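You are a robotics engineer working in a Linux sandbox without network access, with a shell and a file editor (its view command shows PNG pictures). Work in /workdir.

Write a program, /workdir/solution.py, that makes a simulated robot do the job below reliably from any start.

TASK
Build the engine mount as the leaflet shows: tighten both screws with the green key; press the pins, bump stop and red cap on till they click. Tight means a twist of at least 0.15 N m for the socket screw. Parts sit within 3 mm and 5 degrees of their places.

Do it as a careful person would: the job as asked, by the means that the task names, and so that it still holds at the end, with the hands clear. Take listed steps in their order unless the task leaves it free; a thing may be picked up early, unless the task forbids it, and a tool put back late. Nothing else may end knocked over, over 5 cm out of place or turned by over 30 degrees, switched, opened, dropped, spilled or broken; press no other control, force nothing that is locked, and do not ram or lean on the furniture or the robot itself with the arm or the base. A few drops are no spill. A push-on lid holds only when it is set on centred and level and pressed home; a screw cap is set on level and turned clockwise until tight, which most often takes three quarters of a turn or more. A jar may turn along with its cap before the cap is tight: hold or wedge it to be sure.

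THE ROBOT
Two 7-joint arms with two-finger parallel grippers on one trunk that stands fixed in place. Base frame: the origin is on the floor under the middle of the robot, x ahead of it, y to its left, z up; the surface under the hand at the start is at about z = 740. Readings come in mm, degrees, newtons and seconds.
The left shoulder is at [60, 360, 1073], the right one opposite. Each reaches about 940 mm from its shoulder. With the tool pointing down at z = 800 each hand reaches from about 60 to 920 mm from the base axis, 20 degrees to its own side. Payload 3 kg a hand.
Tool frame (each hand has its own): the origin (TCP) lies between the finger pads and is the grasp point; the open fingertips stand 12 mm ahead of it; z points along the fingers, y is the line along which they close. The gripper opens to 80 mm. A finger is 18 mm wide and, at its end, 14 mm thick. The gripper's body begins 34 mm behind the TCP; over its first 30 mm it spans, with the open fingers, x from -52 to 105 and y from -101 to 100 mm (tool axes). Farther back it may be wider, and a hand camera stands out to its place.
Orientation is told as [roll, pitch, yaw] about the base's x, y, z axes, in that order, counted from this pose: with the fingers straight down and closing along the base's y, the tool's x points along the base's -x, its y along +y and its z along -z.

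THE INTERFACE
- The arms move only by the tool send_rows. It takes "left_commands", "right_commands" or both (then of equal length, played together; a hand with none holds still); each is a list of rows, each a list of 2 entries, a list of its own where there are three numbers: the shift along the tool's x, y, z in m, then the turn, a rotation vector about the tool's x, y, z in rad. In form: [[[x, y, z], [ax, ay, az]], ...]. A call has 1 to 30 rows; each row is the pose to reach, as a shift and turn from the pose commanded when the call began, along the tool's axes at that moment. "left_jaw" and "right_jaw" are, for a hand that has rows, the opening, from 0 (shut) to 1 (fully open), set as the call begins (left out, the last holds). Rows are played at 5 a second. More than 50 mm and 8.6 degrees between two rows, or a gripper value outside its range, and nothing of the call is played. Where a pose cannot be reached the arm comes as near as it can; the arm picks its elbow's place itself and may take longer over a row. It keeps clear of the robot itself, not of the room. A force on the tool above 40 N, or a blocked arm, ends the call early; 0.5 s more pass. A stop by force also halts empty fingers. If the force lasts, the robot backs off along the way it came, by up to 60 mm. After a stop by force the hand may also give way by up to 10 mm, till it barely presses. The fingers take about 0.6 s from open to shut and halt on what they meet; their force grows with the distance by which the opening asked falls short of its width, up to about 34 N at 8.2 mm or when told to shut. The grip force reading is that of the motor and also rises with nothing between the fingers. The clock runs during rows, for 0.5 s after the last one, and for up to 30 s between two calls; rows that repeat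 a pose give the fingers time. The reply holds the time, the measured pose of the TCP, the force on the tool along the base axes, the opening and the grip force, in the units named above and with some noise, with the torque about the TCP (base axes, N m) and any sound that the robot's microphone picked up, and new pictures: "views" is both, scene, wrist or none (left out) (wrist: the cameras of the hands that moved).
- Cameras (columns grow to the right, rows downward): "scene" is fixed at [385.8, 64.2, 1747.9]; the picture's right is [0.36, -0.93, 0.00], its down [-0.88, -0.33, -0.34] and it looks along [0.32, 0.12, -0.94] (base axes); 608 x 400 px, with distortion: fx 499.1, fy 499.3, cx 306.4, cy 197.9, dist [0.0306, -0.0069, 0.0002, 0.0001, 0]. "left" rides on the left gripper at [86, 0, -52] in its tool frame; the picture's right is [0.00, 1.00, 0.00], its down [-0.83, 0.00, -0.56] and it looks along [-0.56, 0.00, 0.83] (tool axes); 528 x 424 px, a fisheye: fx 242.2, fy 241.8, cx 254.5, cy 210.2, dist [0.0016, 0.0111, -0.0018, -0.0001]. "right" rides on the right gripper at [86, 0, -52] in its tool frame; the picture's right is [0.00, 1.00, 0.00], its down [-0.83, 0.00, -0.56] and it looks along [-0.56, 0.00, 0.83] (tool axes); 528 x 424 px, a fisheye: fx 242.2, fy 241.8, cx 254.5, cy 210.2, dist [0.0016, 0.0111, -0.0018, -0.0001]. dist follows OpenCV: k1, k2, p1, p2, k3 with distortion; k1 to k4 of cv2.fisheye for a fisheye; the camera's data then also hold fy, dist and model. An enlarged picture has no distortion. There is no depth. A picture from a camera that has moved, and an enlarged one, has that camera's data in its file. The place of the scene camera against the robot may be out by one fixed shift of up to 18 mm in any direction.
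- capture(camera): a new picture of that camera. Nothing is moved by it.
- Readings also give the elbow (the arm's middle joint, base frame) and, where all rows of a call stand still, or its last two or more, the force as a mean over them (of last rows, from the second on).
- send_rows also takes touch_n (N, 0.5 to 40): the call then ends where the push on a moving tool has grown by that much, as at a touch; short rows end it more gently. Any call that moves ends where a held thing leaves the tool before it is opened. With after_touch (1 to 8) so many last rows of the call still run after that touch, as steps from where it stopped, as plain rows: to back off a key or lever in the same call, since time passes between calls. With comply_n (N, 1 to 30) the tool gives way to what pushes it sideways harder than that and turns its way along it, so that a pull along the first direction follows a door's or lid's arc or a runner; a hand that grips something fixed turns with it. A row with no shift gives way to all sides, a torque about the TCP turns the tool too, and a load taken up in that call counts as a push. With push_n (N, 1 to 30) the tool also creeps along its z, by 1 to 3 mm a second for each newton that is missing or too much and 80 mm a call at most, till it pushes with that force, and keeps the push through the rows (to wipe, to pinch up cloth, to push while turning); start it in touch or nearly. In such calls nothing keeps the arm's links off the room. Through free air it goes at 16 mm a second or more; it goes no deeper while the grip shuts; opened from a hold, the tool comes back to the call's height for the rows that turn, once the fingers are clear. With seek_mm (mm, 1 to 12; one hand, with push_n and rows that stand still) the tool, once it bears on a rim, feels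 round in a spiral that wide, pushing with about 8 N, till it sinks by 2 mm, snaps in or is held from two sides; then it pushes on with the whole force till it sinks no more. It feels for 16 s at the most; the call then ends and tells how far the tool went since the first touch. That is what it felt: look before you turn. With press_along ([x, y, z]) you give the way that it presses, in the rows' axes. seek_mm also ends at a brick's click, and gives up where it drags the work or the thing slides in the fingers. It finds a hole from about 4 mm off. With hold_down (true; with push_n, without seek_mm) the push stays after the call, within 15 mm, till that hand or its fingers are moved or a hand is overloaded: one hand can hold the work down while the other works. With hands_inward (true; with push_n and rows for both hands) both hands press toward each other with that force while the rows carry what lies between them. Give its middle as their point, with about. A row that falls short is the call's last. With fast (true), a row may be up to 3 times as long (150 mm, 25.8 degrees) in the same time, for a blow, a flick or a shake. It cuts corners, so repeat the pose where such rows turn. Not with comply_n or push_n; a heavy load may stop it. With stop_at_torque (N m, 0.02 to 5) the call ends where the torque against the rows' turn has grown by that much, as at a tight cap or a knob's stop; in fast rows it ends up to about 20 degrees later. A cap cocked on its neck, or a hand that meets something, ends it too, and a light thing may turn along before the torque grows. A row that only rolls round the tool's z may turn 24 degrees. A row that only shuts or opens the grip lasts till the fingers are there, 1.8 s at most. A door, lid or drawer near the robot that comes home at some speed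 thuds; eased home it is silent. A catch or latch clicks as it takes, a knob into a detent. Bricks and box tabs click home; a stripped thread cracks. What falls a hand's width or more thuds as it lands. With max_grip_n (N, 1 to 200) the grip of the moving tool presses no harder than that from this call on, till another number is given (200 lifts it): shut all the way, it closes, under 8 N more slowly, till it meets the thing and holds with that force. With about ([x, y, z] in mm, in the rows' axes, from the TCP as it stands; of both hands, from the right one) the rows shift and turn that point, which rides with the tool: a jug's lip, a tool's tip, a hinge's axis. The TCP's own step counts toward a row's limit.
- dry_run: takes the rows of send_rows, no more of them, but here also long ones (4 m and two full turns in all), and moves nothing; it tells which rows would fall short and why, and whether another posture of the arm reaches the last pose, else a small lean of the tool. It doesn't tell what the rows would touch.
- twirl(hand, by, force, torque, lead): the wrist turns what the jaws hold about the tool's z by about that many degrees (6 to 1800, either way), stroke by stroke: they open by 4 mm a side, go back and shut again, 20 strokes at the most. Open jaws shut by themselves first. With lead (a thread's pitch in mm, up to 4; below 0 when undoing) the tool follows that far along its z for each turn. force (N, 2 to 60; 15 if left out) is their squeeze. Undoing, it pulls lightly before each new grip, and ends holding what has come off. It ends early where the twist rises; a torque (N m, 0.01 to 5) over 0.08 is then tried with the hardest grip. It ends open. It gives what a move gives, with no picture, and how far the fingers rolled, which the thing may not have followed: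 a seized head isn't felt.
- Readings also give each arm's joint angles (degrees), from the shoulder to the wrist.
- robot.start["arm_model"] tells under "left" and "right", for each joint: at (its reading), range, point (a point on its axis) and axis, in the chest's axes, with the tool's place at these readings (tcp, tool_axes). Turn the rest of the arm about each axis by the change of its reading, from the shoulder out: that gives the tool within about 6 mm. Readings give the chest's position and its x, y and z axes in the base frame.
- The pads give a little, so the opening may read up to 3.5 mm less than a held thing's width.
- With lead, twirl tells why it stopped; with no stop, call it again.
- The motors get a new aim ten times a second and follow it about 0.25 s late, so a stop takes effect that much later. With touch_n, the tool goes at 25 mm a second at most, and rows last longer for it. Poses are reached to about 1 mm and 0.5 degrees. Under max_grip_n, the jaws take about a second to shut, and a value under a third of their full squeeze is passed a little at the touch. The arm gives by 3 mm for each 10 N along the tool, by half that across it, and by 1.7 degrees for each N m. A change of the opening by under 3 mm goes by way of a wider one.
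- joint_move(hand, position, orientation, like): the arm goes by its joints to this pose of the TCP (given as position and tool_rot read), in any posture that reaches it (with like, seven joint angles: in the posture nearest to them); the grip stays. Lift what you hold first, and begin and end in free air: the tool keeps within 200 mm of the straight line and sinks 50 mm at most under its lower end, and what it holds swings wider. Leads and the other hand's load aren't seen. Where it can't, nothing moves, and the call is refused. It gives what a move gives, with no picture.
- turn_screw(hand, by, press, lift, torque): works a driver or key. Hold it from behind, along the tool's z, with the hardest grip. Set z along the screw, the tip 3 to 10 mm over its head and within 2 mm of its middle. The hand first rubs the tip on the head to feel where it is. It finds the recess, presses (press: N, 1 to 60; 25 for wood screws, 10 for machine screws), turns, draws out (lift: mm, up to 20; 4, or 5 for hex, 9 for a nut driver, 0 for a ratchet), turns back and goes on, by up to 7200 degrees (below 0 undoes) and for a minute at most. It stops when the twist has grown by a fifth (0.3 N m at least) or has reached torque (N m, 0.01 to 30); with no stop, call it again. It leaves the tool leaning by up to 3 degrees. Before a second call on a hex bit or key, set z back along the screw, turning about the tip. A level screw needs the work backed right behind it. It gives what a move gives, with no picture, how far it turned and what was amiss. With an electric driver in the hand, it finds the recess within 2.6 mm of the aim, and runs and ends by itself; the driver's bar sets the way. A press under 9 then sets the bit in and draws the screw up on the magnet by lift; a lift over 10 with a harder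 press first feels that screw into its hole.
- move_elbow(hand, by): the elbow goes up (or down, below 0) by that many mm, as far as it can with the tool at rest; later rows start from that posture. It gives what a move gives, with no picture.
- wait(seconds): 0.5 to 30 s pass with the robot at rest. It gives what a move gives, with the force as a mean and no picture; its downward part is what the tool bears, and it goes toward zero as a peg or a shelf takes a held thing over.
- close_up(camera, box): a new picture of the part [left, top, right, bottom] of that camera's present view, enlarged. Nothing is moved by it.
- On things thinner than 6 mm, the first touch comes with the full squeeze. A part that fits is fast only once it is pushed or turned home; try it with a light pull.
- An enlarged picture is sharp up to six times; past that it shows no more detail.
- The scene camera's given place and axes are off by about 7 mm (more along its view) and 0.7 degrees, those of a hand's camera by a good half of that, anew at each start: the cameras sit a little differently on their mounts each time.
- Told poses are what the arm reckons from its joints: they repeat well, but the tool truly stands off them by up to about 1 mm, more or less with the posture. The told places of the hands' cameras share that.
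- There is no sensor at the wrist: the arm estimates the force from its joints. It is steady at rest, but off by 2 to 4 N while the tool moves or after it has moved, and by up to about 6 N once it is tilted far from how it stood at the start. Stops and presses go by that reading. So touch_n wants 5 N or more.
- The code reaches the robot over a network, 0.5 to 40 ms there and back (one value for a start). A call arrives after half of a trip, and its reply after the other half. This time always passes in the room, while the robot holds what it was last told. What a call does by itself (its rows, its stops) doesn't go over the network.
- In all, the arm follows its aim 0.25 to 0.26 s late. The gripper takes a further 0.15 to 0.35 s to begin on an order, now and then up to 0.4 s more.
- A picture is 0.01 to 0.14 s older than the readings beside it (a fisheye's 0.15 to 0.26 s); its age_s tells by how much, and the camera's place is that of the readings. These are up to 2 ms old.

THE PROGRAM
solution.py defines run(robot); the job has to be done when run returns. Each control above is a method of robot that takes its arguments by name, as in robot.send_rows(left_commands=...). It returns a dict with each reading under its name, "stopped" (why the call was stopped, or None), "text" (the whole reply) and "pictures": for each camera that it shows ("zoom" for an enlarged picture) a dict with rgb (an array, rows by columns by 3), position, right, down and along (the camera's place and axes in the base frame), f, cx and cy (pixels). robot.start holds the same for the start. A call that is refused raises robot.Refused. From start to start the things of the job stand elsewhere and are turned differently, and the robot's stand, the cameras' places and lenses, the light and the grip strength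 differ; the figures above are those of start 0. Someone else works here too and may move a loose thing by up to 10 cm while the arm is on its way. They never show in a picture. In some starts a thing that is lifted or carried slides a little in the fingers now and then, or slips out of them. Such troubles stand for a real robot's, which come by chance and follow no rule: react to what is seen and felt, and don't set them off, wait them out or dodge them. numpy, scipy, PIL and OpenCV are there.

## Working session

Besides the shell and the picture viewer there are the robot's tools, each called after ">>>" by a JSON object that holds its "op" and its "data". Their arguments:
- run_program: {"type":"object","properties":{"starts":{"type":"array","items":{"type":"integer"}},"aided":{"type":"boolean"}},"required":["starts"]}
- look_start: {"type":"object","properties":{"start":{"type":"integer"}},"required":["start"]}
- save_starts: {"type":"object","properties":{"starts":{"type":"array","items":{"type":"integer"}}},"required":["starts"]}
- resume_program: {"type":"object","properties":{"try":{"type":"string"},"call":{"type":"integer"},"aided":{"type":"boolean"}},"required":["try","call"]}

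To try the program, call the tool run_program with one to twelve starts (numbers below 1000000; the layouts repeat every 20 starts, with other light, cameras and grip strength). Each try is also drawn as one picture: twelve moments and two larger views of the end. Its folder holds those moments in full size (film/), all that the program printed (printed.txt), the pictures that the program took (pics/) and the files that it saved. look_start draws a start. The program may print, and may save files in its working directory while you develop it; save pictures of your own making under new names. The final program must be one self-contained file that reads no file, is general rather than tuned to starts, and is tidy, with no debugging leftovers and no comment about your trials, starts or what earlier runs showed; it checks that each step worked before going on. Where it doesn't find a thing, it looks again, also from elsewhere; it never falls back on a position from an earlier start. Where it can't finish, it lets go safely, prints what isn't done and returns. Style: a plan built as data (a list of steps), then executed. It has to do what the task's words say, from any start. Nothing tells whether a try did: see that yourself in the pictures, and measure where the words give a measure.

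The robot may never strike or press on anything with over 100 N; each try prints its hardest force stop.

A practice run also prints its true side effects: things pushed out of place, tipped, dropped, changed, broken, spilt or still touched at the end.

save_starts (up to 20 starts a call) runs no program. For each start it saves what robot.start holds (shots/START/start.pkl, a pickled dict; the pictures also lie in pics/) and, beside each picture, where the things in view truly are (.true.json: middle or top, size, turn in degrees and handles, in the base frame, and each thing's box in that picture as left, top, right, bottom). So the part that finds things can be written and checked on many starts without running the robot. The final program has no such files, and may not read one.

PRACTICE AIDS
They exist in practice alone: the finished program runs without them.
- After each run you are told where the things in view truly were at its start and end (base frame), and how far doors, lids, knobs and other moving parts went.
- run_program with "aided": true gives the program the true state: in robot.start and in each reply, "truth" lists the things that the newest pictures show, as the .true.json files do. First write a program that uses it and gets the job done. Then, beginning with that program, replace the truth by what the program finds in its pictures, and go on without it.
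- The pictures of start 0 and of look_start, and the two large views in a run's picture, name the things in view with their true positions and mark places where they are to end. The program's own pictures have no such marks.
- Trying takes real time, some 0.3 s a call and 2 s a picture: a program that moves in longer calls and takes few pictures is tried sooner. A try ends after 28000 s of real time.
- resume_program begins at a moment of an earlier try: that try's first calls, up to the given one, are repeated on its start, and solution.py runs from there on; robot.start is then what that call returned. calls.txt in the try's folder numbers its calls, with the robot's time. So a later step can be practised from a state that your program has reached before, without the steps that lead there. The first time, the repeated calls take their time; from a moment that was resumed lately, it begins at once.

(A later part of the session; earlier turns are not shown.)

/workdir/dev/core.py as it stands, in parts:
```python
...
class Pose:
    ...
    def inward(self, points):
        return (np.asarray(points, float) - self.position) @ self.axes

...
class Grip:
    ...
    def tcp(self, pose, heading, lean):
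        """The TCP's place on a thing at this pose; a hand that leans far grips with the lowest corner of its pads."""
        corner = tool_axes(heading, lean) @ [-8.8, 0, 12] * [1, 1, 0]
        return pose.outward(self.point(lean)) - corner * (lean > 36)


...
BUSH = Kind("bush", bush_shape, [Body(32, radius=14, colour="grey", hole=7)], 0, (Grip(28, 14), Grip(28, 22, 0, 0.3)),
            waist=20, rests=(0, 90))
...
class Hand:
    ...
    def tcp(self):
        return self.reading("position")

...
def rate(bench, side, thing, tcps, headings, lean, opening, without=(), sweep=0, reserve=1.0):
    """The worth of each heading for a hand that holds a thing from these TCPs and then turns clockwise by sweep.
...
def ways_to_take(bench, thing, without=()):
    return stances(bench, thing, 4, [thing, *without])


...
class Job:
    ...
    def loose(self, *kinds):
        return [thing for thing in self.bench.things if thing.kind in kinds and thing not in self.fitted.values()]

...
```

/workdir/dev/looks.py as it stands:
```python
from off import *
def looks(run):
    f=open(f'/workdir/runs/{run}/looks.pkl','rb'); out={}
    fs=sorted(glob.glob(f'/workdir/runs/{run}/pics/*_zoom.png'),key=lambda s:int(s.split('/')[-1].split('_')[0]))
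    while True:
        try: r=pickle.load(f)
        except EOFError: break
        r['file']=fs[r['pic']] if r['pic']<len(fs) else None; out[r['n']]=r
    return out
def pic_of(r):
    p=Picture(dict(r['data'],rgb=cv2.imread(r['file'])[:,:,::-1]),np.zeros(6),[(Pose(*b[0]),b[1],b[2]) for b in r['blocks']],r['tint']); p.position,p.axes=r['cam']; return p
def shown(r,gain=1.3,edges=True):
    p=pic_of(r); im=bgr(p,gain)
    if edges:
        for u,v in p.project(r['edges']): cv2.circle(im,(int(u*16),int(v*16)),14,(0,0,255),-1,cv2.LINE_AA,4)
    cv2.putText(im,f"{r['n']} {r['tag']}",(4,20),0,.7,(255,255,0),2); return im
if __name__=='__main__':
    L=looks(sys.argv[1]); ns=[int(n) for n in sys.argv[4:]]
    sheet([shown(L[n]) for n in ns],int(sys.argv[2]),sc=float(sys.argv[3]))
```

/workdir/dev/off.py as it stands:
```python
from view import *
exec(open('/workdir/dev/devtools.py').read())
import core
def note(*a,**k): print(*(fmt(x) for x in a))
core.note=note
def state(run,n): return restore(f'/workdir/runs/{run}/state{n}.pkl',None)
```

```bash
cd /workdir && sed -n 1,420p src/60_job.py
```

```text
# ---------------------------------------------------------------- the job

@dataclass(eq=False)
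class Seat:
    """Where a part goes, in the fixture's frame.

    marks show the way, as (shape, place from the seat). The part goes in by depth, finish brings it home, and the
    fingers let it go so far short of its seat. inner shows the seat itself where the mark is only its mouth.
    """
    name: str
    kind: Kind
    place: np.ndarray
    marks: list
    depth: float
    finish: object
    short: float = 0
    inner: object = None


class Job:
    def __init__(self, robot):
        self.robot, self.hands = robot, {side: Hand(robot, side) for side in SHOULDER}
        self.bench = Bench(table_end(Picture(robot.start["pictures"]["right"])))
        self.fitted, self.holes, self.trail, self.sought = {}, [], [], collections.defaultdict(list)
        self.vantages = [750, 700, 650]
        self.fixture = self.tray = self.stand = self.key_home = self.first_edges = self.scenery = None

    def loose(self, *kinds):
        return [thing for thing in self.bench.things if thing.kind in kinds and thing not in self.fitted.values()]

    def wanted(self, kind):
        """How many things of a kind have to stand ready."""
        return (kind is KEY) + sum(seat.kind is kind and seat.name not in self.fitted for seat in SEATS)

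    def empty_holes(self):
        return [hole for hole in self.holes
                if all(np.linalg.norm((thing.pose.position - hole)[:2]) > 10 for thing in self.loose(KEY, *PARTS))]

    def key_holder(self):
        return next((hand for hand in self.hands.values() if hand.load and hand.load.kind is KEY), None)

    def standing_key(self):
        if not self.loose(KEY):
            raise Trouble("the key is not in sight")
        return self.loose(KEY)[0]

    # ------------------------------------------------------------ moving about

    def off_the_wall(self, point):
        return np.maximum(point, [-np.inf, self.bench.wall + 150, -np.inf])

    def park(self, hand):
        home = self.off_the_wall([550, np.sign(SHOULDER[hand.side][1]) * 450, TABLE + 165])
        if np.linalg.norm(hand.aim - home) > 3:
            try:
                self.sweep(hand, [*home, 180, 0], home[2])
            except Trouble:
                hand.untangle()
                self.sweep(hand, [*home, 180, 0], home[2])

    def route(self, hand, goal):
        """The way to (x, y, z, heading, lean); a load goes in front of the fixture, where it can't fall out of reach."""
        if hand.tangled:
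            hand.untangle()
        return route(hand.side, hand.stance, goal, self.bench.wall, hand.load and self.fixture.pose.position[0] - 110)

    def sweep(self, hand, goal, height, **options):
        """Goes up to a height if the hand is lower, and over to (x, y, z, heading, lean)."""
        if hand.aim[2] < height - 1 and hand.move(at_height(hand.aim, height), step=25):
            raise Trouble("the hand was stopped on its way up")
        if hand.follow(self.route(hand, goal), **options):
            raise Trouble("the hand was stopped on its way")
        hand.recentre()

    def travel(self, hand, tcp, heading, lean, height=TABLE + 140, **options):
        """Brings a hand over a place, with the other one out of its way, and down to it."""
        for other in self.hands.values():
            if other is not hand:
                self.park(other)
        self.sweep(hand, [*tcp[:2], max(tcp[2], height), heading, lean], height, **options)
        if tcp[2] < height and hand.move(tcp, step=20, touch_n=15):
            raise Trouble("the hand was stopped on its way down")

    def convey(self, hand, position, heading, lean):
        """Carries the held thing to a place, slowly and no higher than need be."""
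        tcp = hand.tcp_for(position, heading, lean)
        path = self.route(hand, [*tcp, heading, lean])
        points = np.vstack([hand_points(hand.width), Thing(hand.load.kind, hand.held).underside()])
        path = self.bench.low_way(paced(np.vstack([hand.stance, path]), 10, 4), points)
        stopped = hand.follow(path, step=12, turn=4)
        passed = (at_height(point, TABLE + 10) for point in path[::4])
        self.trail = sorted(passed, key=lambda point: np.linalg.norm(point - hand.tcp))
        hand.recentre()
        if stopped or (tcp[2] < path[-1, 2] - 1 and hand.move(tcp, step=12, touch_n=15)):
            mishap = "was stopped on its way" if hand.holds() else "slipped out of the fingers"
            raise Trouble(f"the {hand.load.kind.name} {mishap}")

    def look_down_on(self, hand, point, heading, lean, reach=14, beside=(0, 0, 0)):
        """A picture of a point from as nearly overhead, or so far beside that, as the empty hand gets.

        The hand turns and leans as little as it may from this heading and lean.
        """
        choices = itertools.product((1, 0.8, 0.6, 0.3, 0, -0.5, -1), range(-90, 91, 15), (0, 10, 20, 30))
        share, turn, tilt = np.array(list(choices)).T
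        axes = tool_axes(heading + turn, tilt)
        overhead = at_height(self.off_the_wall(point + beside), max(TABLE + 140, point[2] + 45))
        tcps = overhead - share[:, None] * (axes @ hand.camera_place) * [1, 1, 0]
        room = self.bench.clearance(hand_points(80) @ axes.transpose(0, 2, 1) + tcps[:, None]).min(1)
        comfort = np.minimum(ease(hand.side, tcps, heading + turn, tilt, self.bench.wall), 0.8)
        best = np.argmax(1.5 * share + 3 * comfort + np.minimum(room, 10) - (np.abs(turn) + np.abs(tilt - lean)) / 100)
        if comfort[best] < -0.3 or room[best] < 2:
            raise Trouble("the hand can't look from there")
        self.travel(hand, tcps[best], heading + turn[best], tilt[best], opening=80)
        return hand.look(point + reach * CUBE)

    # ------------------------------------------------------------ looking round

    def overview(self):
        """Pictures of the whole table by each hand."""
        pictures = {}
        for side, hand in self.hands.items():
            pictures[side] = []
            for y in np.sign(SHOULDER[side][1]) * np.array([470, 280, 90]):
                self.travel(hand, self.off_the_wall([self.vantages[0], y, 1010]), 180, 0, opening=80, rest=2)
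                pictures[side].append(hand.look([[x, y + dy, TABLE] for x in (560, 950) for dy in (-190, 190)]))
            if hand.table_tint is None:
                hand.table_tint = np.median([tint(picture.rgb) for picture in pictures[side]], axis=(0, 1, 2))
        return pictures

    def corrected(self, pictures):
        return [Picture(picture.data, self.hands[side].mount, picture.blocks, self.hands[side].table_tint)
                for side in pictures for picture in pictures[side]]

    def calibrate(self, hand, fixture):
        """Finds how the camera sits on the hand, and where the fingers truly meet."""
        offset = fixture.position - SHOULDER[hand.side]
        inward, way = bearing(offset) + 180, np.sign(SHOULDER[hand.side][1])
        pictures = []
        for turn, lean, back, aside in ((0, -15, 70, 0), (-70, 0, 90, 70), (0, 10, 150, 0), (0, 0, 70, -110),
                                        (80, 0, 70, -60), (150, 12, 70, 0)):
            reach = min(np.hypot(*offset[:2]) - back, 790 - back)
            tcp = at_height(SHOULDER[hand.side] + spin(inward + 180) @ [reach, way * aside, 0], 935)
            self.travel(hand, tcp, inward - way * turn, lean, rest=2)
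            pictures.append(hand.look(Thing(FIXTURE, fixture).frame(6)))
        hand.mount = fit_camera(pictures, fixture)
        hand.grip(0)
        picture = hand.look(hand.tool.outward(14 * CUBE))
        picture.blocks = []
        pose = search(finger_shape, [picture], [hand.tool], grid([0, 4, 0], 0.2, hand.axes), 0.3)
        pose, share = refine(finger_shape, [picture], pose, [0, 2, 0, 0, 0, 0], 0.5)
        hand.finger_offset = hand.tool.inward(pose.position) * (share > 0.35)
        note("fingers", hand.finger_offset, share)
        hand.grip(80)

    def find(self, kind, pictures, count, base=0.0, bearing_one_of=None):
        """The likeliest things of a kind that stand free of the known ones, and under one of these points if any."""
        rated = []
        free = ((pose, likeness) for pose, likeness in candidates(kind, pictures, 0.3, base)
                if all(thing.clearance(pose.position[None])[0] > 0 for thing in self.bench.things)
                and (bearing_one_of is None or Thing(kind, pose).clearance(bearing_one_of).min() <= 0))
        for pose, likeness in itertools.islice(free, 90):
            pose, share = fit_standing(kind, pictures, pose, 9 if kind is KEY else 3)
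            rated = sorted([*rated, (np.sqrt(likeness) * share, Thing(kind, pose))], key=lambda entry: -entry[0])
            if len(rated) >= count and rated[count - 1][0] > 0.8 * np.sqrt(likeness):
                break
        note("found", kind.name, len(rated), *(f"{rating:.2f}{thing.pose.position[:2]}" for rating, thing in rated[:count + 1]))
        things = [thing for rating, thing in rated[:count] if rating > (0.25 if kind is KEY else 0.18)]
        self.bench.things += things
        return things

    def set_out(self):
        """Calibrates both hands on the fixture, and finds the workplace and all parts."""
        self.vantages.append(self.vantages.pop(0))
        overview = self.overview()
        rough, _ = next(candidates(FIXTURE, self.corrected(overview), 0.4), (None, 0))
        if rough is None:
            raise Trouble("the fixture is not in sight")
        for hand in reversed(self.hands.values()):
            self.calibrate(hand, rough)
        pictures = self.corrected(overview)
        self.bench.things = []
        stops = np.reshape([pose.position - UP for pose, _ in candidates(STOP, pictures, 0.35, 16)], (-1, 3))
        found = [self.find(FIXTURE, pictures, 1), len(stops) and self.find(TRAY, pictures, 1, 0, stops),
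                 self.find(KEY, pictures, 1, 4)]
        if not all(found):
            raise Trouble("the fixture, the tray or the key is not in sight")
        self.fixture, self.tray, key = (things[0] for things in found)
        label = [sum(picture.shows("yellow", self.fixture.pose.outward([[[x, 0, 20]]])).sum() for picture in pictures)
                 for x in (-22, 22)]
        self.fixture.pose = self.fixture.pose.spun(180 * (label[1] > label[0]))
        self.stand = Thing(STAND, fit_standing(STAND, pictures, key.pose.at(-4 * UP))[0])
        self.key_home = Pose(self.stand.pose.outward(4 * UP), key.pose.axes)
        self.survey(pictures)
        self.first_edges = edge_maps(pictures, self.bench.things)
        self.scenery = replace(self.bench, things=[self.fixture, self.tray, self.stand])

    def survey(self, pictures):
        """Finds the parts that are not fitted yet, and what else is on the table."""
        self.bench.things = [self.fixture, self.tray, self.stand, *self.loose(KEY), *self.fitted.values()]
        for kind in PARTS:
            if self.wanted(kind) and not kind.peg:
                self.find(kind, pictures, self.wanted(kind))
        if self.wanted(STOP):
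            self.survey_tray()
        self.bench.map_clutter(pictures)
        note("clutter", bench=self.bench)

    def survey_tray(self):
        hand = self.hands["left" if self.tray.pose.position[1] > 0 else "right"]
        pictures = []
        for ahead in (75, 5):
            self.travel(hand, at_height(self.tray.pose.position + [ahead, 0, 0], 885), 180, 0, rest=2)
            pictures.append(hand.look(self.tray.frame(0)[:8], self.tray.blocks(-0.5)))
        holes = [self.tray.pose.at(hole) for hole in TRAY_HOLES]
        for kind in filter(self.wanted, (STOP, SCREW, PIN)):
            fits = sorted(((*fit_standing(kind, pictures, hole), hole) for hole in holes), key=lambda entry: -entry[1])
            note("tray", kind.name, *(f"{share:.2f}{pose.position[:2]}" for pose, share, hole in fits[:3]))
            for pose, share, hole in fits[:self.wanted(kind)]:
                if share > (0.15 if kind is PIN else 0.28):
                    self.bench.things.append(Thing(kind, pose))
                    holes = [other for other in holes if other is not hole]
        self.holes = self.holes or [thing.pose.position.copy() for thing in self.loose(STOP, SCREW, PIN)]

    # ------------------------------------------------------------ taking things and setting them down

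    def grasp(self, thing, stance):
        """Looks at a thing from close by, grips it and measures how it lies in the fingers."""
        hand, kind, grip = self.hands[stance.side], thing.kind, stance.grip

        def holding_point(pose, heading):
            return grip.tcp(pose, heading, stance.lean) - tool_axes(heading, stance.lean) @ hand.finger_offset

        above = holding_point(thing.pose, stance.heading) + 40 * UP
        self.travel(hand, above, stance.heading, stance.lean, travel_height(kind, grip, stance.lean), opening=grip.width + 8)
        self.bench.things.remove(thing)
        hiding = self.bench.hiding(thing.pose.position)
        picture = hand.look(thing.frame(7), hiding)
        if kind is KEY:
            pose, share = fit_leaning(kind, picture, thing.pose)
        elif kind.inner:
            pose = search(kind.shape, [Outlines(picture, thing.pose.position)], [thing.pose], grid([3, 3, 0], 0.25), 0.6)
            share = agreement(kind.shape, picture, pose)
        else:
            pose, share = fit_standing(kind, [picture], thing.pose, 5)
        note("pick", kind.name, stance, pose.position, pose.position - thing.pose.position, share, pose.tilt, show=(picture, kind.shape, pose))
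        self.bench.misses.append((above - 40 * UP, stance.heading))
        if agreement(kind.shape, picture, pose) < 0.25:
            raise Trouble(f"the {kind.name} is no longer where it was")
        heading = stance.heading + wrap(pose.yaw - thing.pose.yaw)
        thing.pose = Pose(pose.position, spin(pose.yaw if kind.period else heading - grip.turn))
        tcp = holding_point(pose, heading)
        hand.move(at_height(tcp, above[2] - 10), heading)
        if hand.move(tcp, step=5, touch_n=10) and hand.tcp[2] > tcp[2] + (5 if kind.inner else 2.5):
            raise Trouble(f"the fingers met something beside the {kind.name}")
        hand.load, hand.hold, hand.held = thing, grip, hand.tool.relative(thing.pose)
        hand.grip(0, 5)
        note("gripped", hand=hand)
        if not hand.holds():
            hand.load = None
            hand.grip(grip.width + 8)
            raise Trouble(f"the fingers missed the {kind.name}")
        self.bench.misses.pop()
        if pose.tilt > 2:
            hand.move(holding_point(thing.pose, heading), step=4)
            hand.held = hand.tool.relative(thing.pose)
        hand.held.position[1] += hand.finger_offset[1] - hand.held.outward(grip.point(stance.lean))[1]
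        if kind is not KEY:
            sighting = Sighting(hand, hiding)
            pose, share = sighting.shifted(3)
            note("reference", sighting.pivot.inward(pose.position), share, show=(sighting.picture, sighting.shape, pose), state=hand)
            if share > 0.35:
                sighting.accept(pose)

    def pick(self, thing, stance):
        """Grips a thing and draws it free."""
        hand = self.hands[stance.side]
        self.grasp(thing, stance)
        way_out = self.way_out(thing)
        if way_out.any() and hand.move(hand.aim + way_out, step=5):
            raise Trouble(f"the {thing.kind.name} didn't come free")

    def way_out(self, thing):
        """The shift that draws a thing out of its hole, or from under what overhangs it."""
        if thing.pose.position[2] > TABLE + 1:
            return (STAND_TOP if thing.kind is KEY else thing.kind.peg) * UP
        roofs, shifts = [self.stand, *self.loose(KEY), *self.fitted.values()], grid([32, 32, 0], 4)
        shifts = shifts[np.linalg.norm(shifts, axis=1).argsort()]
        room = np.min([other.clearance(thing.rim() + shifts[:, None]) for other in roofs], axis=(0, 2))
        shift = shifts[(room > 2).argmax()]
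        return shift + UP * shift.any()

    def check_load(self, hand):
        """Measures how the held thing lies in the fingers; tells whether it has slid."""
        if not hand.holds():
            raise Trouble(f"the {hand.load.kind.name} slipped out of the fingers")
        if hand.load.kind is KEY:
            return self.check_key(hand)
        if hand.load.kind.inner:
            return False
        sighting = Sighting(hand)
        (firm, firm_share), (sunk, sunk_share), (swung, swung_share) = sighting.shifted(1.2), sighting.sunk(), sighting.swung()
        pose = firm
        if swung_share > max(firm_share, sunk_share) + 0.25:
            pose = swung
        elif sunk.position[2] < firm.position[2] - 1.6 and sunk_share > firm_share - 0.03:
            pose = sunk
        note("in hand", "SLID" * (pose is not firm), sighting.pivot.relative(pose).position, rotation_vector(sighting.pivot.relative(pose).axes), firm_share, sunk_share, swung_share, show=(sighting.picture, sighting.shape, pose), state=hand)
        sighting.accept(pose)
        return pose is not firm

    def check_key(self, hand):
        """Measures how the key hangs in the fingers, from beside its place if the tip doesn't stand out there."""
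        before, start, fits = hand.load_pose, hand.aim, []
        for aside in hand.asides:
            if aside or fits:
                hand.move(start + aside * hand.axes[:, 1], step=6)
            picture = hand.look(Thing(KEY, hand.load_pose).frame(12))
            pose, share = fit_hanging_key(picture, hand.load_pose, hand.heading)
            note("in hand", aside, (pose.position - hand.load_pose.position) @ spin(hand.heading), pose.tilt, share, show=(picture, key_shape, pose), state=hand)
            fits.append((share, aside, hand.tool.relative(pose)))
            if share > 0.8:
                break
        share, aside, held = max(fits, key=lambda fit: fit[0])
        hand.asides.sort(key=lambda other: other != aside)
        if share > 0.45:
            hand.held = held
        return hand.load_pose.tilt > before.tilt + 4

    def stance_for_load(self, hand, goal, heading, sweep=0):
        """The heading and lean with which the held thing is set upright at its goal, near this heading if it may."""
        kind = hand.load.kind
        headings, worths = ways_to_set(self.bench, hand.side, Thing(kind, goal), hand.held, hand.hold.width, heading, sweep, 0.1)
        if not worths.any():
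            raise Trouble(f"the {kind.name} can't be set there as it lies in the fingers")
        return headings[np.where(worths > 0, worths - np.abs(headings - heading) / 60, -np.inf).argmax()], upright_lean(hand.held)

    def bring(self, hand, goal, heading, above, sweep=0):
        """Carries the held thing to so far above its goal, upright and lined up."""
        lean = upright_lean(hand.held)
        for _ in range(4):
            self.convey(hand, goal.position + (above + 15) * UP, heading, lean)
            slid = self.check_load(hand)
            before = heading
            heading, lean = self.stance_for_load(hand, goal, heading, sweep)
            if not slid and abs(heading - before) < 15:
                break
        if hand.move(hand.tcp_for(goal.position + above * UP, heading, lean), heading, lean, step=6, turn=3, touch_n=12):
            raise Trouble(f"the {hand.load.kind.name} was stopped on its way down")

    def let_go(self, hand):
        """Opens the fingers as far as there is room, and draws them up."""
        hand.load.pose = Pose(hand.load_pose.position, spin(hand.load_pose.yaw))
        roomy = [opening for opening in hand.hold.width + np.array([8, 11, 14])
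                 if self.bench.clearance(hand.tool.outward(hand_points(opening))).min() > 1.5]
        hand.grip(max(roomy, default=hand.hold.width + 5))
        note("let go", hand=hand)
        self.bench.things.append(hand.load)
        hand.load = None
        if hand.move(hand.aim + 45 * UP, step=6):
            raise Trouble("the fingers caught on their way up")

    def set_down(self, hand, goal, heading, short=0.0):
        """Sets the held thing on the table or into a hole, and lets it go so far short of that."""
        thing, raised = hand.load, goal.at(short * UP)
        depth, beyond = STAND_TOP - 4 if thing.kind is KEY else thing.kind.peg, 0 if short else 6
        if thing.kind.inner:
            self.bring(hand, raised, heading, 18)
            hand.lower(raised.position - beyond * UP, 8)
        else:
            self.bring(hand, raised, heading, max(depth - short, 0) + 3)
            self.slide_home(hand, raised, beyond)
        self.let_go(hand)
        if short or thing.kind is not KEY:
            thing.pose.position[2] = goal.position[2]

    def carry(self, transfer):
        note("carry", transfer.thing.kind.name, transfer.worth, transfer.goal.position, transfer.pick, transfer.place)
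        self.pick(transfer.thing, transfer.pick)
        self.set_down(self.hands[transfer.pick.side], transfer.goal, transfer.place.heading)

    def move_aside(self, thing):
        """Moves a part to a free spot in front of the fixture, or the key to an empty hole; tells whether there was a way."""
        spots = self.bench.free_spots(thing, (thing.pose.position + self.fixture.pose.position) / 2 - [120, 0, 0])
        if thing.kind is KEY:
            spots = [Pose(hole - SCREW.peg * UP, thing.pose.axes) for hole in self.empty_holes()]
        transfer = best_stopover(self.bench, thing, ways_to_take(self.bench, thing), spots)
        if transfer.thing:
            self.carry(transfer)
        return transfer.thing is not None

    def clear_way(self, thing):
        """Moves aside a neighbour that keeps the hands from a thing; tells whether there was one."""
        return any(self.move_aside(other) for other in self.loose(RING, BUSH, ARM, PLATE, CAP, KEY) if other is not thing
                   and other.clearance(thing.rim()).min() < 90 and ways_to_take(self.bench, thing, [other]))

    def make_room(self):
        """Moves aside the parts that the finished mount would hem in."""
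        mount = [Thing(seat.kind, self.fixture.pose.at(seat.place)) for seat in SEATS if seat.kind in (ARM, PIN, STOP)]
        for thing in self.loose(RING, PLATE, CAP):
            if mount[0].clearance(thing.rim()).min() < 110:
                later = replace(self.bench, things=self.bench.things + mount[:None if thing.kind is CAP else 1])
                worth = max((pick.worth for pick in ways_to_take(later, thing, self.loose(ARM)).values()), default=0)
                note("room", thing.kind.name, thing.pose.position, worth, mount[0].clearance(thing.rim()).min())
                if worth < 0.5 or mount[0].clearance(thing.rim()).min() < 3:
                    self.move_aside(thing)

    # ------------------------------------------------------------ fitting parts

    def choose(self, kind, goal, places):
        """The transfer of a loose part to its seat, nearest part first; parts are moved first if there is no good one."""
        for _ in range(4):
            loose = sorted(self.loose(kind), key=lambda thing: np.linalg.norm(thing.pose.position - goal.position))
            if not loose:
                raise Trouble(f"no {kind.name} is in sight")
            picks = {thing: ways_to_take(self.bench, thing) for thing in loose}
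            direct = [best_transfer(thing, goal, picks[thing], places) for thing in loose]
            best = max(direct, key=lambda transfer: min(transfer.worth, 0.4))
            note("choose", kind.name, *(transfer.worth for transfer in direct), best.pick, best.place)
```

```bash
cd /workdir && sed -n 420,836p src/60_job.py
```

```text
            note("choose", kind.name, *(transfer.worth for transfer in direct), best.pick, best.place)
            if best.worth >= 0.4 or (kind.peg and best.thing):
                return best
            front = goal.position - [130, 0, 0]
            stopovers = [best_stopover(self.bench, thing, picks[thing], self.bench.free_spots(thing, front), places)
                         for thing in loose if not kind.peg]
            stopover = max(stopovers, key=lambda transfer: transfer.worth, default=Transfer())
            if stopover.worth > best.worth + 0.25:
                self.carry(stopover)
            elif best.thing:
                return best
            elif not any(self.clear_way(thing) for thing in loose):
                break
        raise Trouble(f"the hands find no way to bring a {kind.name} to its seat")

    def sight(self, hand, seat, goal, stance):
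        """Where a seat's mouth and the seat itself are, by its marks."""
        places, shifts = [], []
        for shape, place in seat.marks:
            mark = goal.at(place)
            picture = self.look_down_on(hand, mark.position, stance.heading, stance.lean)
            pose = search(shape, [picture], [mark], grid([7, 7, 0], 0.4), 0.5)
            pose, share = refine(shape, [picture], pose, [3, 3, 0, 0, 0, 0], 0.8)
            note("sight", pose.position, pose.position - mark.position, share, show=(picture, shape, pose))
            if share < 0.2:
                raise Trouble(f"the seat for the {seat.kind.name} doesn't show")
            places.append(mark.position)
            shifts.append(pose.position - mark.position)
        turn = wrap(bearing(np.diff(np.add(places, shifts), axis=0)) - bearing(np.diff(places, axis=0))).sum()
        mouth = Pose(goal.position + np.mean(shifts, axis=0), spin(goal.yaw + turn))
        if seat.inner:
            pose = search(seat.inner, [picture], [goal], grid([1.5, 1.5, 0], 0.15), 0.25)
            pose, share = refine(seat.inner, [picture], pose, [2, 2, 0, 0, 0, 0], 0.3)
            note("inner", pose.position - goal.position, share, show=(picture, seat.inner, pose))
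            return mouth, pose if share > 0.4 else goal
        return mouth, mouth

    def height_above(self, hand, seat, goal, thing):
        """How far above its seat a part shows."""
        kind, middle = seat.kind, goal.at(seat.depth / 2 * UP)
        frame = np.vstack([Thing(kind, pose).frame(4) for pose in (goal, goal.at(seat.depth * UP))])
        picture = hand.look(frame, self.bench.hiding(goal.position, [thing]))
        pose = search(kind.shape, [picture], [middle], grid([0.6, 0.6, seat.depth / 2 + 2], 0.6), 0.8)
        upright = Pose(at_height(goal.position, pose.position[2]), goal.axes)
        pose, _ = refine(kind.shape, [picture], pose, [0.1, 0.1, 3, 0, 0, kind.period > 0], 1.0, upright)
        note("placed", pose.position - goal.position, agreement(kind.shape, picture, pose, 0.8), show=(picture, kind.shape, pose))
        if agreement(kind.shape, picture, pose, 0.8) < 0.3:
            raise Trouble(f"the {kind.name} doesn't show on its seat")
        return pose.position[2] - goal.position[2]

    def fit(self, seat):
        """Brings a part to its seat and home."""
        if seat.name in self.fitted:
            return
        kind, goal = seat.kind, self.fixture.pose.at(seat.place)
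        sweep = THREAD_SWEEP * (kind is SCREW)
        places = stances(self.bench, Thing(kind, goal.at(seat.short * UP)), 2.5, period=kind.period, sweep=sweep)
        transfer = self.choose(kind, goal, places)
        hand, thing = self.hands[transfer.pick.side], transfer.thing
        mouth, goal = self.sight(hand, seat, goal, transfer.place)
        self.pick(thing, transfer.pick)
        self.bring(hand, mouth.at(seat.short * UP), transfer.place.heading, seat.depth - seat.short + 3, sweep)
        for _ in range(3):
            seat.finish(self, hand, goal.at(seat.short * UP))
            stance = replace(transfer.place, heading=hand.heading)
            self.let_go(hand)
            height = 0 if kind.peg else self.height_above(hand, seat, goal, thing)
            if height < seat.short + 3:
                thing.pose = goal.at(seat.short * UP * (kind is SCREW))
                self.fitted[seat.name] = thing
                return
            thing.pose.position = goal.outward(height * UP)
            self.grasp(thing, stance)
        raise Trouble(f"the {kind.name} doesn't stay down")

    def slide_home(self, hand, goal, beyond=1.5):
        """Lowers the held thing all the way, feeling for the way in wherever it sticks."""
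        for attempt in range(5):
            hand.lower(goal.position - beyond * UP, 8, straight=attempt > 0)
            if hand.load_pose.position[2] < goal.position[2] + 1.8:
                return
            if attempt != 1 or not self.check_load(hand):
                hand.feel_in(9 + 2 * attempt, 3 + attempt // 2)
        raise Trouble(f"the {hand.load.kind.name} doesn't go down")

    def press_home(self, hand, goal):
        """Presses the held part in till it clicks."""
        hand.sounds.clear()
        hand.lower(goal.position, 8)
        if hand.load_pose.position[2] > goal.position[2] + 6:
            hand.feel_in(9)
        for force, beyond in ((25, 10), (36, 18)):
            if "snap" not in hand.sounds:
                hand.lower(goal.position - beyond * UP, force, straight=True)
        if "snap" not in hand.sounds:
            raise Trouble(f"the {hand.load.kind.name} didn't click")
        hand.move(hand.tcp)

    def start_thread(self, hand, goal):
        """Sets the held screw into its post and turns it with the fingers till a light pull shows that it has caught."""
        heading = hand.heading
        hand.lower(goal.position + 2 * UP, 8, straight=True)
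        if hand.load_pose.position[2] > goal.position[2] + 3.5:
            hand.feel_in(8)
        hand.move(hand.tcp_for(goal.position + 2 * UP))
        for attempt in range(4):
            hand.lower(goal.position - 5 * UP, 7, straight=True)
            if hand.load_pose.position[2] > goal.position[2] + 1.2:
                hand.feel_in(8)
            resting = hand.load_pose.position
            hand.turn_load(resting - (2 + attempt) * UP, np.linspace(heading, heading - THREAD_SWEEP, 5))
            pressed = hand.tcp
            hand.move(pressed + 4 * UP, step=3, rest=2)
            note("pull", hand.tcp - pressed, resting - goal.position, hand=hand)
            if hand.tcp[2] < pressed[2] + 1.8:
                hand.move(pressed)
                return
            hand.turn_load(resting + UP, np.linspace(heading - THREAD_SWEEP, heading, 5))
        raise Trouble("the screw's thread doesn't catch")

    # ------------------------------------------------------------ the key

    def take_key(self):
        """Takes the key so that it has long strokes over both screws."""
        key, screws = self.standing_key(), [thing for thing in self.fitted.values() if thing.kind is SCREW]

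        def rating(stance):
            ranges = [stroke_range(stance.side, screw.pose.outward((HANDLE + 2) * UP), stance.lean) for screw in screws]
            strokes = [(high - low - 9) // 60 + min(comfort, 1.5) for low, high, comfort in ranges]
            return min(strokes, default=0) + min(stance.worth, 0.6)

        stance = max(ways_to_take(self.bench, key).values(), key=rating, default=None)
        if stance is None:
            raise Trouble("the hands find no way to take the key")
        self.pick(key, stance)
        return self.hands[stance.side]

    def sight_socket(self, hand, screw, bore):
        """Measures where a screw's head is and how its socket stands; bore is where the screw comes to sit."""
        picture = hand.look(screw.frame(7))
        for start, reach in ((screw.pose.position, [3, 3, 0]), (bore + 4 * UP, [1.2, 1.2, 4.5])):
            pose = search(head_shape, [picture], [Pose(start)], grid(reach, 0.3), 0.4)
            pose, _ = refine(head_shape, [picture], pose, [2, 2, 0, 0, 0, 0], 0.6)
            share = agreement(head_shape, picture, pose)
            note("socket", pose.position, pose.position - bore, share, wrap(socket_turn(picture, pose.outward(8 * UP)) - screw.pose.yaw, 60), show=(picture, head_shape, pose))
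            if share > 0.35 and np.linalg.norm((pose.position - bore)[:2]) < 3.5:
                screw.pose = Pose(pose.position, spin(socket_turn(picture, pose.outward(8 * UP))))
                return
        raise Trouble("the screw's head doesn't show")

    def enter_socket(self, hand, screw, bore, high, misses):
        """Sets the key into a screw's socket, at a heading that leaves a long stroke; tells whether it went in."""
        def matching():
            return high - (high - hand.heading - screw.pose.yaw + hand.load_pose.yaw + 90) % 60

        hand.turn_load(screw.pose.outward(25 * UP), np.linspace(hand.heading, matching(), 9), step=6, turn=8)
        hand.recentre()
        self.check_load(hand)
        if hand.load_pose.tilt > 7 or np.linalg.norm(hand.held.outward(hand.hold.point(hand.lean))) > 9:
            raise Trouble("the key has slid in the fingers")
        if misses:
            hand.turn_load(screw.pose.outward(25 * UP), [hand.heading], step=6)
            self.sight_socket(hand, screw, bore)
        top, heading, lean = screw.pose.outward(8 * UP), matching(), upright_lean(hand.held)
        hand.move(hand.tcp_for(top + 4 * UP, heading, lean), heading, lean, step=5, turn=5, rest=2)
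        hand.recentre()
        hand.lower(top - (SOCKET_DEPTH + 2.5) * UP, 7, step=4)
        if misses > 1 and hand.load_pose.position[2] > top[2] - 3:
            hand.feel_in(8)
        return abs(hand.load_pose.position[2] - top[2] + SOCKET_DEPTH + 0.5) < 3

    def draw_key(self, hand):
        """Takes the twist off the key and draws it straight up, rocking it if it sticks."""
        tip = hand.load_pose.position
        for turn in (5, -3, 6, -3):
            hand.turn_load(hand.load_pose.position, [hand.heading + turn])
            if not hand.move(hand.tcp_for(tip + 9 * UP), step=4, touch_n=14):
                return
            note("STUCK", hand.load_pose.position - tip, hand=hand)
        raise Trouble("the key sticks in the socket")

    def tighten(self, seat):
        """Turns a screw down with the key, stroke by stroke, till it is seated and the twist has risen twice running."""
        hand = self.key_holder() or self.take_key()
        screw, bore = self.fitted[seat.name], self.fixture.pose.outward(seat.place)
        _, high, _ = stroke_range(hand.side, screw.pose.outward((HANDLE + 2) * UP), hand.lean)
        self.convey(hand, screw.pose.outward(25 * UP), high - 30, hand.lean)
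        self.sight_socket(hand, screw, bore)
        misses = 0
        for _ in range(70):
            low, high, _ = stroke_range(hand.side, screw.pose.outward((HANDLE + 2) * UP), hand.lean)
            if not self.enter_socket(hand, screw, bore, high, misses):
                misses += 1
                note("MISS", misses, hand.load_pose.position - screw.pose.position)
                self.draw_key(hand)
                if misses > 6:
                    raise Trouble("the key doesn't go into the socket")
                continue
            misses, first, start = 0, hand.heading, hand.load_pose.position
            axis = at_height(screw.pose.position, start[2])
            tight = hand.twist(axis - 1.5 * UP, np.linspace(first, low, 13), 0.35)
            end = hand.load_pose.position
            height = screw.pose.position[2] - THREAD_PITCH * max(first - hand.heading - 6, 0) / 360
            height += 0.3 * (end[2] + SOCKET_DEPTH - 8 - height)
            note("stroke", tight, first, hand.heading, hand.lean, start - axis, end - axis, end[2] + SOCKET_DEPTH - 8, height, hand.reading("moment"), hand.force)
            tight = tight and hand.twist(end - UP, hand.heading - np.arange(2, 25, 2), 0.4, turn=2)
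            screw.pose = Pose(at_height(axis, max(height, bore[2] - 0.5)), spin(hand.load_pose.yaw + 96))
            self.draw_key(hand)
            if tight and height < bore[2] + 2.2:
                note("tight", height - bore[2], hand=hand)
                return
        raise Trouble("the screw doesn't come tight")

    def return_key(self):
        """Sets the key into its stand as it stood, unless it is there."""
        if self.key_holder():
            self.put_back(self.key_holder(), self.key_home)
        key = self.standing_key()
        if np.linalg.norm(key.pose.position - self.key_home.position) > 8:
            transfers = (best_transfer(key, home, ways_to_take(self.bench, key), stances(self.bench, Thing(KEY, home), 2.5, [key]))
                         for home in (self.key_home, self.key_home.spun(180)))
            transfer = next((transfer for transfer in transfers if transfer.thing), None)
            if not transfer:
                raise Trouble("the hands find no way to bring the key to its stand")
            self.carry(transfer)

    # ------------------------------------------------------------ when something goes wrong

    def put_back(self, hand, goal=None):
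        """Sets the held thing down at a goal, or else where it came from."""
        goal = goal or hand.load.pose
        heading, _ = self.stance_for_load(hand, goal, bearing(goal.position - SHOULDER[hand.side]) + 180)
        self.set_down(hand, goal, heading)

    def empty(self, hand):
        """Puts back what a hand holds, or else lets it down on a free spot however it lies in the fingers."""
        if hand.holds():
            with contextlib.suppress(Trouble):
                self.put_back(hand)
        if hand.holds():
            height = travel_height(hand.load.kind, hand.hold, hand.lean)
            tcps = (at_height(spot.position, height) for spot in self.bench.free_spots(hand.load, hand.tcp))
            tcp = next((tcp for tcp in tcps if ease(hand.side, tcp, hand.heading, hand.lean, self.bench.wall) > 0.3), hand.aim)
            with contextlib.suppress(Trouble):
                self.travel(hand, tcp, hand.heading, hand.lean, height)
            hand.move(at_height(hand.aim, TABLE + 15), step=5, touch_n=8)
            hand.grip(hand.hold.width + 10)
        hand.load = None

    def seek(self, kind, points):
        """The thing of a kind that shows best near one of these points, in close looks from three sides.

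        Points at which it was sought in vain are passed over. On the open table a fainter outline will do for a small part.
        """
        best, least = None, 0.57
        fresh = (point for point in points if all(np.linalg.norm(point - other) > 15 for other in self.sought[kind]))
        for point in itertools.islice(fresh, 6):
            pictures = []
            for aside in (0, 100, -100):
                with contextlib.suppress(Trouble):
                    pictures.append(self.look_down_on(self.hands["left" if point[1] + aside > 0 else "right"], point, 180, 0,
                                                      25 + 1.6 * kind.size, np.array([-60 * (aside != 0), aside, 0])))
            thing, share = fit_fallen(kind, pictures, point, self.bench.things) if len(pictures) > 1 else (None, 0)
            note("seek", kind.name, point, share, *((thing.pose.position, thing.pose.tilt, bearing(thing.pose.axes[:, 2]), thing.lowest()) if thing else ()), show=thing and (pictures[-1], kind.shape, thing.pose))
            if thing and kind.size < 25 and thing.lowest() < TABLE + 0.1:
                share += 0.1 * (self.scenery.clearance(at_height(thing.pose.position, TABLE + 2)[None])[0] > 3)
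            if share > least:
                best, least = thing, share
            else:
                self.sought[kind].append(point)
            if share > 0.65:
                break
        return best

    def homes(self, thing):
        """The poses at which a thing may stand ready; the key may also wait in a hole of the tray."""
        if thing.kind is KEY:
            return [self.key_home, self.key_home.spun(180),
                    *(Pose(hole - SCREW.peg * UP, spin(yaw)) for hole in self.empty_holes() for yaw in range(0, 360, 60))]
        if thing.kind.peg:
            return [Pose(hole) for hole in self.empty_holes()]
        near = (thing.pose.position + self.fixture.pose.position) / 2 - [120, 0, 0]
        return list(itertools.islice(self.bench.free_spots(thing, near), 12))

    def set_right(self, thing, pictures):
        """Takes a thing that was found anew into account, and moves it if it doesn't stand ready; tells whether it did."""
        kind, place = thing.kind, thing.pose.position
        ready = [home.position for home in self.homes(thing)] if kind.peg or kind is KEY else [at_height(place, TABLE)]
        ready = [home for home in ready if np.linalg.norm(home - place) < 2.5 and thing.pose.tilt < 6 + 6 * (kind is KEY)]
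        fallen = Thing(kind, Pose(at_height(place, ready[0][2]), spin(thing.pose.yaw))) if ready else as_it_lies(thing)
        self.bench.things.append(fallen)
        self.bench.map_clutter(pictures)
        if not ready:
            self.turn_over(thing, fallen)
        return not ready

    def turn_over(self, thing, fallen):
        """Takes a fallen thing, and stands it ready or lays it down so that it can be stood ready."""
        def planned():
            bench = replace(self.bench, things=[other for other in self.bench.things if other is not fallen])
            return turnover(bench, thing, fallen, [Thing(thing.kind, home) for home in self.homes(thing)])

        transfer = planned()
        if not transfer.thing and self.clear_way(fallen):
            transfer = planned()
        note("turnover", thing.kind.name, transfer.worth, transfer.pick, transfer.place, transfer.short, transfer.goal and (transfer.goal.pose.position, transfer.goal.kind is thing.kind))
        if not transfer.thing:
            raise Trouble(f"the hands find no way to take the fallen {thing.kind.name}")
        hand, goal = self.hands[transfer.pick.side], transfer.goal
        self.pick(fallen, transfer.pick)
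        hand.load, hand.held = Thing(goal.kind, goal.pose), regarded(hand.held, fallen.kind, goal.kind)
        hand.hold = replace(goal.kind.grips[0], width=hand.hold.width, slack=hand.hold.slack)
        self.set_down(hand, goal.pose, transfer.place.heading, transfer.short)
        if self.loose(KEY):
            self.return_key()

    def retrieve(self):
        """Looks at the table anew, and closely at whatever is not where it was left; tells whether it moved something."""
        known, laid = self.loose(*PARTS), [thing for thing in self.bench.things if thing.kind.inner]
        pictures = self.corrected(self.overview())
        self.survey(pictures)
        strange = [thing for thing in self.loose(*PARTS) if all(
            other.kind is not thing.kind or np.linalg.norm(other.pose.position - thing.pose.position) > 5 for other in known)]
        for kind in (KEY, *PARTS):
            doubted = [thing for thing in strange if thing.kind is kind]
            self.bench.things = [thing for thing in self.bench.things if thing not in doubted]
            for _ in range(self.wanted(kind) - len(self.loose(kind))):
                clues = [thing.pose.position + 10 * UP for thing in laid + doubted[:1] if thing.kind.name == kind.name]
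                spots = new_spots(kind, self.first_edges, edge_maps(pictures, self.bench.things), self.holes,
                                  self.fitted.values())
                thing = self.seek(kind, itertools.chain(clues, spots, self.trail)) or next(iter(doubted), None)
                doubted = doubted[1:]
                if thing and self.set_right(thing, pictures):
                    return True
        return False

    def recover(self):
        """Empties the hands, and sets right whatever has fallen."""
        for hand in self.hands.values():
            self.empty(hand)
        for _ in range(4 if self.first_edges else 0):
            if not self.retrieve():
                break

    def carry_out(self, step):
        """Does a step, and tries again after any trouble; tells whether it is done."""
        self.sought.clear()
        for attempt in range(6):
            try:
                if attempt:
                    self.recover()
                step.action(self, *step.arguments)
                return True
            except (Trouble, self.robot.Refused) as trouble:
                print(f"{step.name}: {trouble}")
                note("TROUBLE", trouble)
        return False

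    def withdraw(self):
        """Lets go of anything that is still held, and takes the hands away."""
        for hand in self.hands.values():
            with contextlib.suppress(Trouble, self.robot.Refused):
                self.empty(hand)
                self.park(hand)


# ---------------------------------------------------------------- the plan

@dataclass
class Step:
    name: str
    action: object
    arguments: tuple = ()


def on_each_post(name, kind, height, short=0.0):
    rise = POST_TOP - height
    return [Seat(f"{name} {number}", kind, post + height * UP, [(post_shape, rise * UP)], rise, Job.slide_home, short)
            for number, post in enumerate(POSTS, 1)]


def on_both_posts(kind, height):
    marks = [(post_shape, post + (POST_TOP - height) * UP) for post in POSTS]
    return Seat(kind.name, kind, height * UP, marks, POST_TOP - height, Job.slide_home)


def in_deck(name, kind, hole):
    return Seat(name, kind, hole + 30 * UP, [(hole_shape, 0 * UP)], kind.peg, Job.press_home)


THREAD_SWEEP = 30
UNDER_ARM = [*on_each_post("lower ring", RING, 20, short=6), *on_each_post("bush", BUSH, 30)]
STACK = [on_both_posts(ARM, 30), *on_each_post("upper ring", RING, 62), on_both_posts(PLATE, POST_TOP)]
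SCREWS = [Seat(f"screw {number}", SCREW, post + (POST_TOP + 5) * UP, [(hole_shape, 0 * UP)], SCREW.peg,
               Job.start_thread, 7, bore_shape) for number, post in enumerate(POSTS, 1)]
ON_DECK = [*(in_deck(f"pin {number}", PIN, hole) for number, hole in enumerate(PIN_HOLES, 1)),
           in_deck(STOP.name, STOP, STOP_HOLE), Seat(CAP.name, CAP, STUD + 30 * UP, [(stud_shape, 16 * UP)], 16, Job.press_home)]
SEATS = UNDER_ARM + STACK + SCREWS + ON_DECK

PLAN = [
    Step("find the parts", Job.set_out),
    *(Step(f"fit the {seat.name}", Job.fit, (seat,)) for seat in UNDER_ARM),
    Step("make room for the cast arm", Job.make_room),
    *(Step(f"fit the {seat.name}", Job.fit, (seat,)) for seat in STACK + SCREWS),
    *(Step(f"tighten {seat.name}", Job.tighten, (seat,)) for seat in SCREWS),
    Step("put the key back", Job.return_key),
    *(Step(f"press on the {seat.name}", Job.fit, (seat,)) for seat in ON_DECK),
    Step("leave the key in its stand", Job.return_key),
]


def run(robot):
    job, steps = Job(robot), list(PLAN)
    while steps and job.carry_out(steps[0]):
        steps.pop(0)
    job.withdraw()
    print("not done: " + "; ".join(step.name for step in steps) if steps else "the engine mount is built")
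```

```bash
cd /workdir/dev && cat > t55.py <<'EOF'
from looks import *
core.note=lambda *a,**k:None
import time
job=state('034_start61',1); b=job.bench
if not hasattr(b,'wall') or isinstance(b.wall,bool): b.wall=-780.
b.misses=[]
th=max(job.loose(BUSH),key=lambda t:t.pose.position[0])
print(job.fixture.pose.position, job.fixture.pose.yaw, th.pose.position, job.fixture.pose.inward(th.pose.position))
p0=th.pose.position.copy()
def fine(th,play,hstep=2.,lstep=1,reserve=1):
    H=np.arange(-90,480,hstep); out=[]
    for g in BUSH.grips:
        for lean in range(20,56,lstep):
            for side in ['right']:
                w=rate(b,side,th,np.broadcast_to(g.tcp(th.pose,H,lean),(len(H),3)),H,lean,g.width+2*play,[th],0,reserve)
                if w.max()>0: out.append((round(w.max(),2),g.tip,lean,H[w.argmax()]))
    return sorted(out)[::-1][:3]
for dx,dy in [(0,0),(2,0),(2,1),(2,-1),(3,0),(5,0),(-2,0),(0,2),(0,-2),(8,0)]:
    th.pose.position=p0+[dx,dy,0]
    t=time.time()
    print(dx,dy,[fmt(s) for s in ways_to_take(b,th).values()],'\n    ',fine(th,4),'\n    ',fine(th,2.5),round(time.time()-t,1))
EOF
python3 t55.py 2>&1 | cut -c1-300; cat ../runs/044_start101/calls.txt | tail -3; ls ../runs/044_start101/pics | tail -8
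```

```text
[ 817.66 -160.31  740.  ] 0.05742205633148928 [ 904.32 -114.42  740.  ] [86.7 45.8  0. ]
0 0 ['<r c380 t40 w28 tip14 turn0 0.18>', '<r c380 t40 w28 tip22 turn0 0.21>'] 
     [(np.float64(0.49), 22, 40, np.float64(384.0)), (np.float64(0.46), 22, 41, np.float64(384.0)), (np.float64(0.46), 22, 39, np.float64(384.0))] 
     [(np.float64(0.49), 22, 40, np.float64(384.0)), (np.float64(0.46), 22, 41, np.float64(384.0)), (np.float64(0.46), 22, 39, np.float64(384.0))] 2.2
2 0 ['<r c380 t40 w28 tip14 turn0 0.13>', '<r c390 t40 w28 tip22 turn0 0.19>', '<r c380 t45 w28 tip22 turn0 0.12>'] 
     [(np.float64(0.48), 22, 42, np.float64(384.0)), (np.float64(0.47), 22, 41, np.float64(382.0)), (np.float64(0.42), 22, 43, np.float64(384.0))] 
     [(np.float64(0.48), 22, 42, np.float64(384.0)), (np.float64(0.47), 22, 41, np.float64(382.0)), (np.float64(0.42), 22, 43, np.float64(384.0))] 1.6
2 1 ['<r c390 t40 w28 tip22 turn0 0.19>', '<r c380 t45 w28 tip22 turn0 0.10>'] 
     [(np.float64(0.47), 22, 42, np.float64(384.0)), (np.float64(0.44), 22, 43, np.float64(384.0)), (np.float64(0.44), 22, 41, np.float64(384.0))] 
     [(np.float64(0.47), 22, 42, np.float64(384.0)), (np.float64(0.44), 22, 43, np.float64(384.0)), (np.float64(0.44), 22, 41, np.float64(384.0))] 1.5
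2 -1 ['<r c380 t40 w28 tip14 turn0 0.25>', '<r c380 t40 w28 tip22 turn0 0.33>', '<r c380 t45 w28 tip22 turn0 0.13>'] 
     [(np.float64(0.5), 22, 41, np.float64(382.0)), (np.float64(0.48), 22, 42, np.float64(384.0)), (np.float64(0.45), 22, 40, np.float64(382.0))] 
     [(np.float64(0.5), 22, 41, np.float64(382.0)), (np.float64(0.48), 22, 42, np.float64(384.0)), (np.float64(0.45), 22, 40, np.float64(382.0))] 1.7
3 0 ['<r c380 t40 w28 tip14 turn0 0.13>', '<r c390 t40 w28 tip22 turn0 0.16>', '<r c380 t45 w28 tip22 turn0 0.14>'] 
     [(np.float64(0.46), 22, 43, np.float64(384.0)), (np.float64(0.46), 22, 42, np.float64(382.0)), (np.float64(0.41), 22, 41, np.float64(382.0))] 
     [(np.float64(0.46), 22, 43, np.float64(384.0)), (np.float64(0.46), 22, 42, np.float64(382.0)), (np.float64(0.41), 22, 41, np.float64(382.0))] 1.4
5 0 ['<r c380 t40 w28 tip14 turn0 0.05>', '<r c380 t40 w28 tip22 turn0 0.19>', '<r c380 t45 w28 tip22 turn0 0.16>'] 
     [(np.float64(0.4), 22, 43, np.float64(382.0)), (np.float64(0.38), 22, 44, np.float64(384.0)), (np.float64(0.37), 22, 45, np.float64(384.0))] 
     [(np.float64(0.4), 22, 43, np.float64(382.0)), (np.float64(0.38), 22, 44, np.float64(384.0)), (np.float64(0.37), 22, 45, np.float64(384.0))] 0.9
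-2 0 ['<r c390 t35 w28 tip22 turn0 0.11>'] 
     [(np.float64(0.48), 22, 38, np.float64(384.0)), (np.float64(0.45), 22, 39, np.float64(384.0)), (np.float64(0.44), 22, 37, np.float64(384.0))] 
     [(np.float64(0.48), 22, 38, np.float64(384.0)), (np.float64(0.45), 22, 39, np.float64(384.0)), (np.float64(0.44), 22, 37, np.float64(384.0))] 2.5
0 2 ['<r c390 t40 w28 tip14 turn0 0.11>', '<r c390 t40 w28 tip22 turn0 0.19>'] 
     [(np.float64(0.47), 22, 41, np.float64(384.0)), (np.float64(0.46), 22, 40, np.float64(384.0)), (np.float64(0.45), 22, 42, np.float64(384.0))] 
     [(np.float64(0.47), 22, 41, np.float64(384.0)), (np.float64(0.46), 22, 40, np.float64(384.0)), (np.float64(0.45), 22, 42, np.float64(384.0))] 2.0
0 -2 ['<r c380 t40 w28 tip14 turn0 0.40>', '<r c380 t35 w28 tip22 turn0 0.17>', '<r c380 t40 w28 tip22 turn0 0.45>', '<r c380 t45 w28 tip22 turn0 0.09>'] 
     [(np.float64(0.5), 22, 39, np.float64(382.0)), (np.float64(0.49), 22, 40, np.float64(382.0)), (np.float64(0.47), 22, 41, np.float64(382.0))] 
     [(np.float64(0.5), 22, 39, np.float64(382.0)), (np.float64(0.49), 22, 40, np.float64(382.0)), (np.float64(0.47), 22, 41, np.float64(382.0))] 2.2
8 0 ['<r c380 t45 w28 tip22 turn0 0.22>'] 
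     [(np.float64(0.29), 22, 45, np.float64(382.0)), (np.float64(0.27), 22, 44, np.float64(382.0)), (np.float64(0.24), 22, 43, np.float64(382.0))] 
     [(np.float64(0.29), 22, 45, np.float64(382.0)), (np.float64(0.27), 22, 44, np.float64(382.0)), (np.float64(0.24), 22, 43, np.float64(382.0))] 0.6
278 541.2 s close_up
279 547.0 s send_rows
280 548.9 s send_rows
306_zoom.json
306_zoom.png
309_zoom.json
309_zoom.png
312_zoom.json
312_zoom.png
315_zoom.json
315_zoom.png
```

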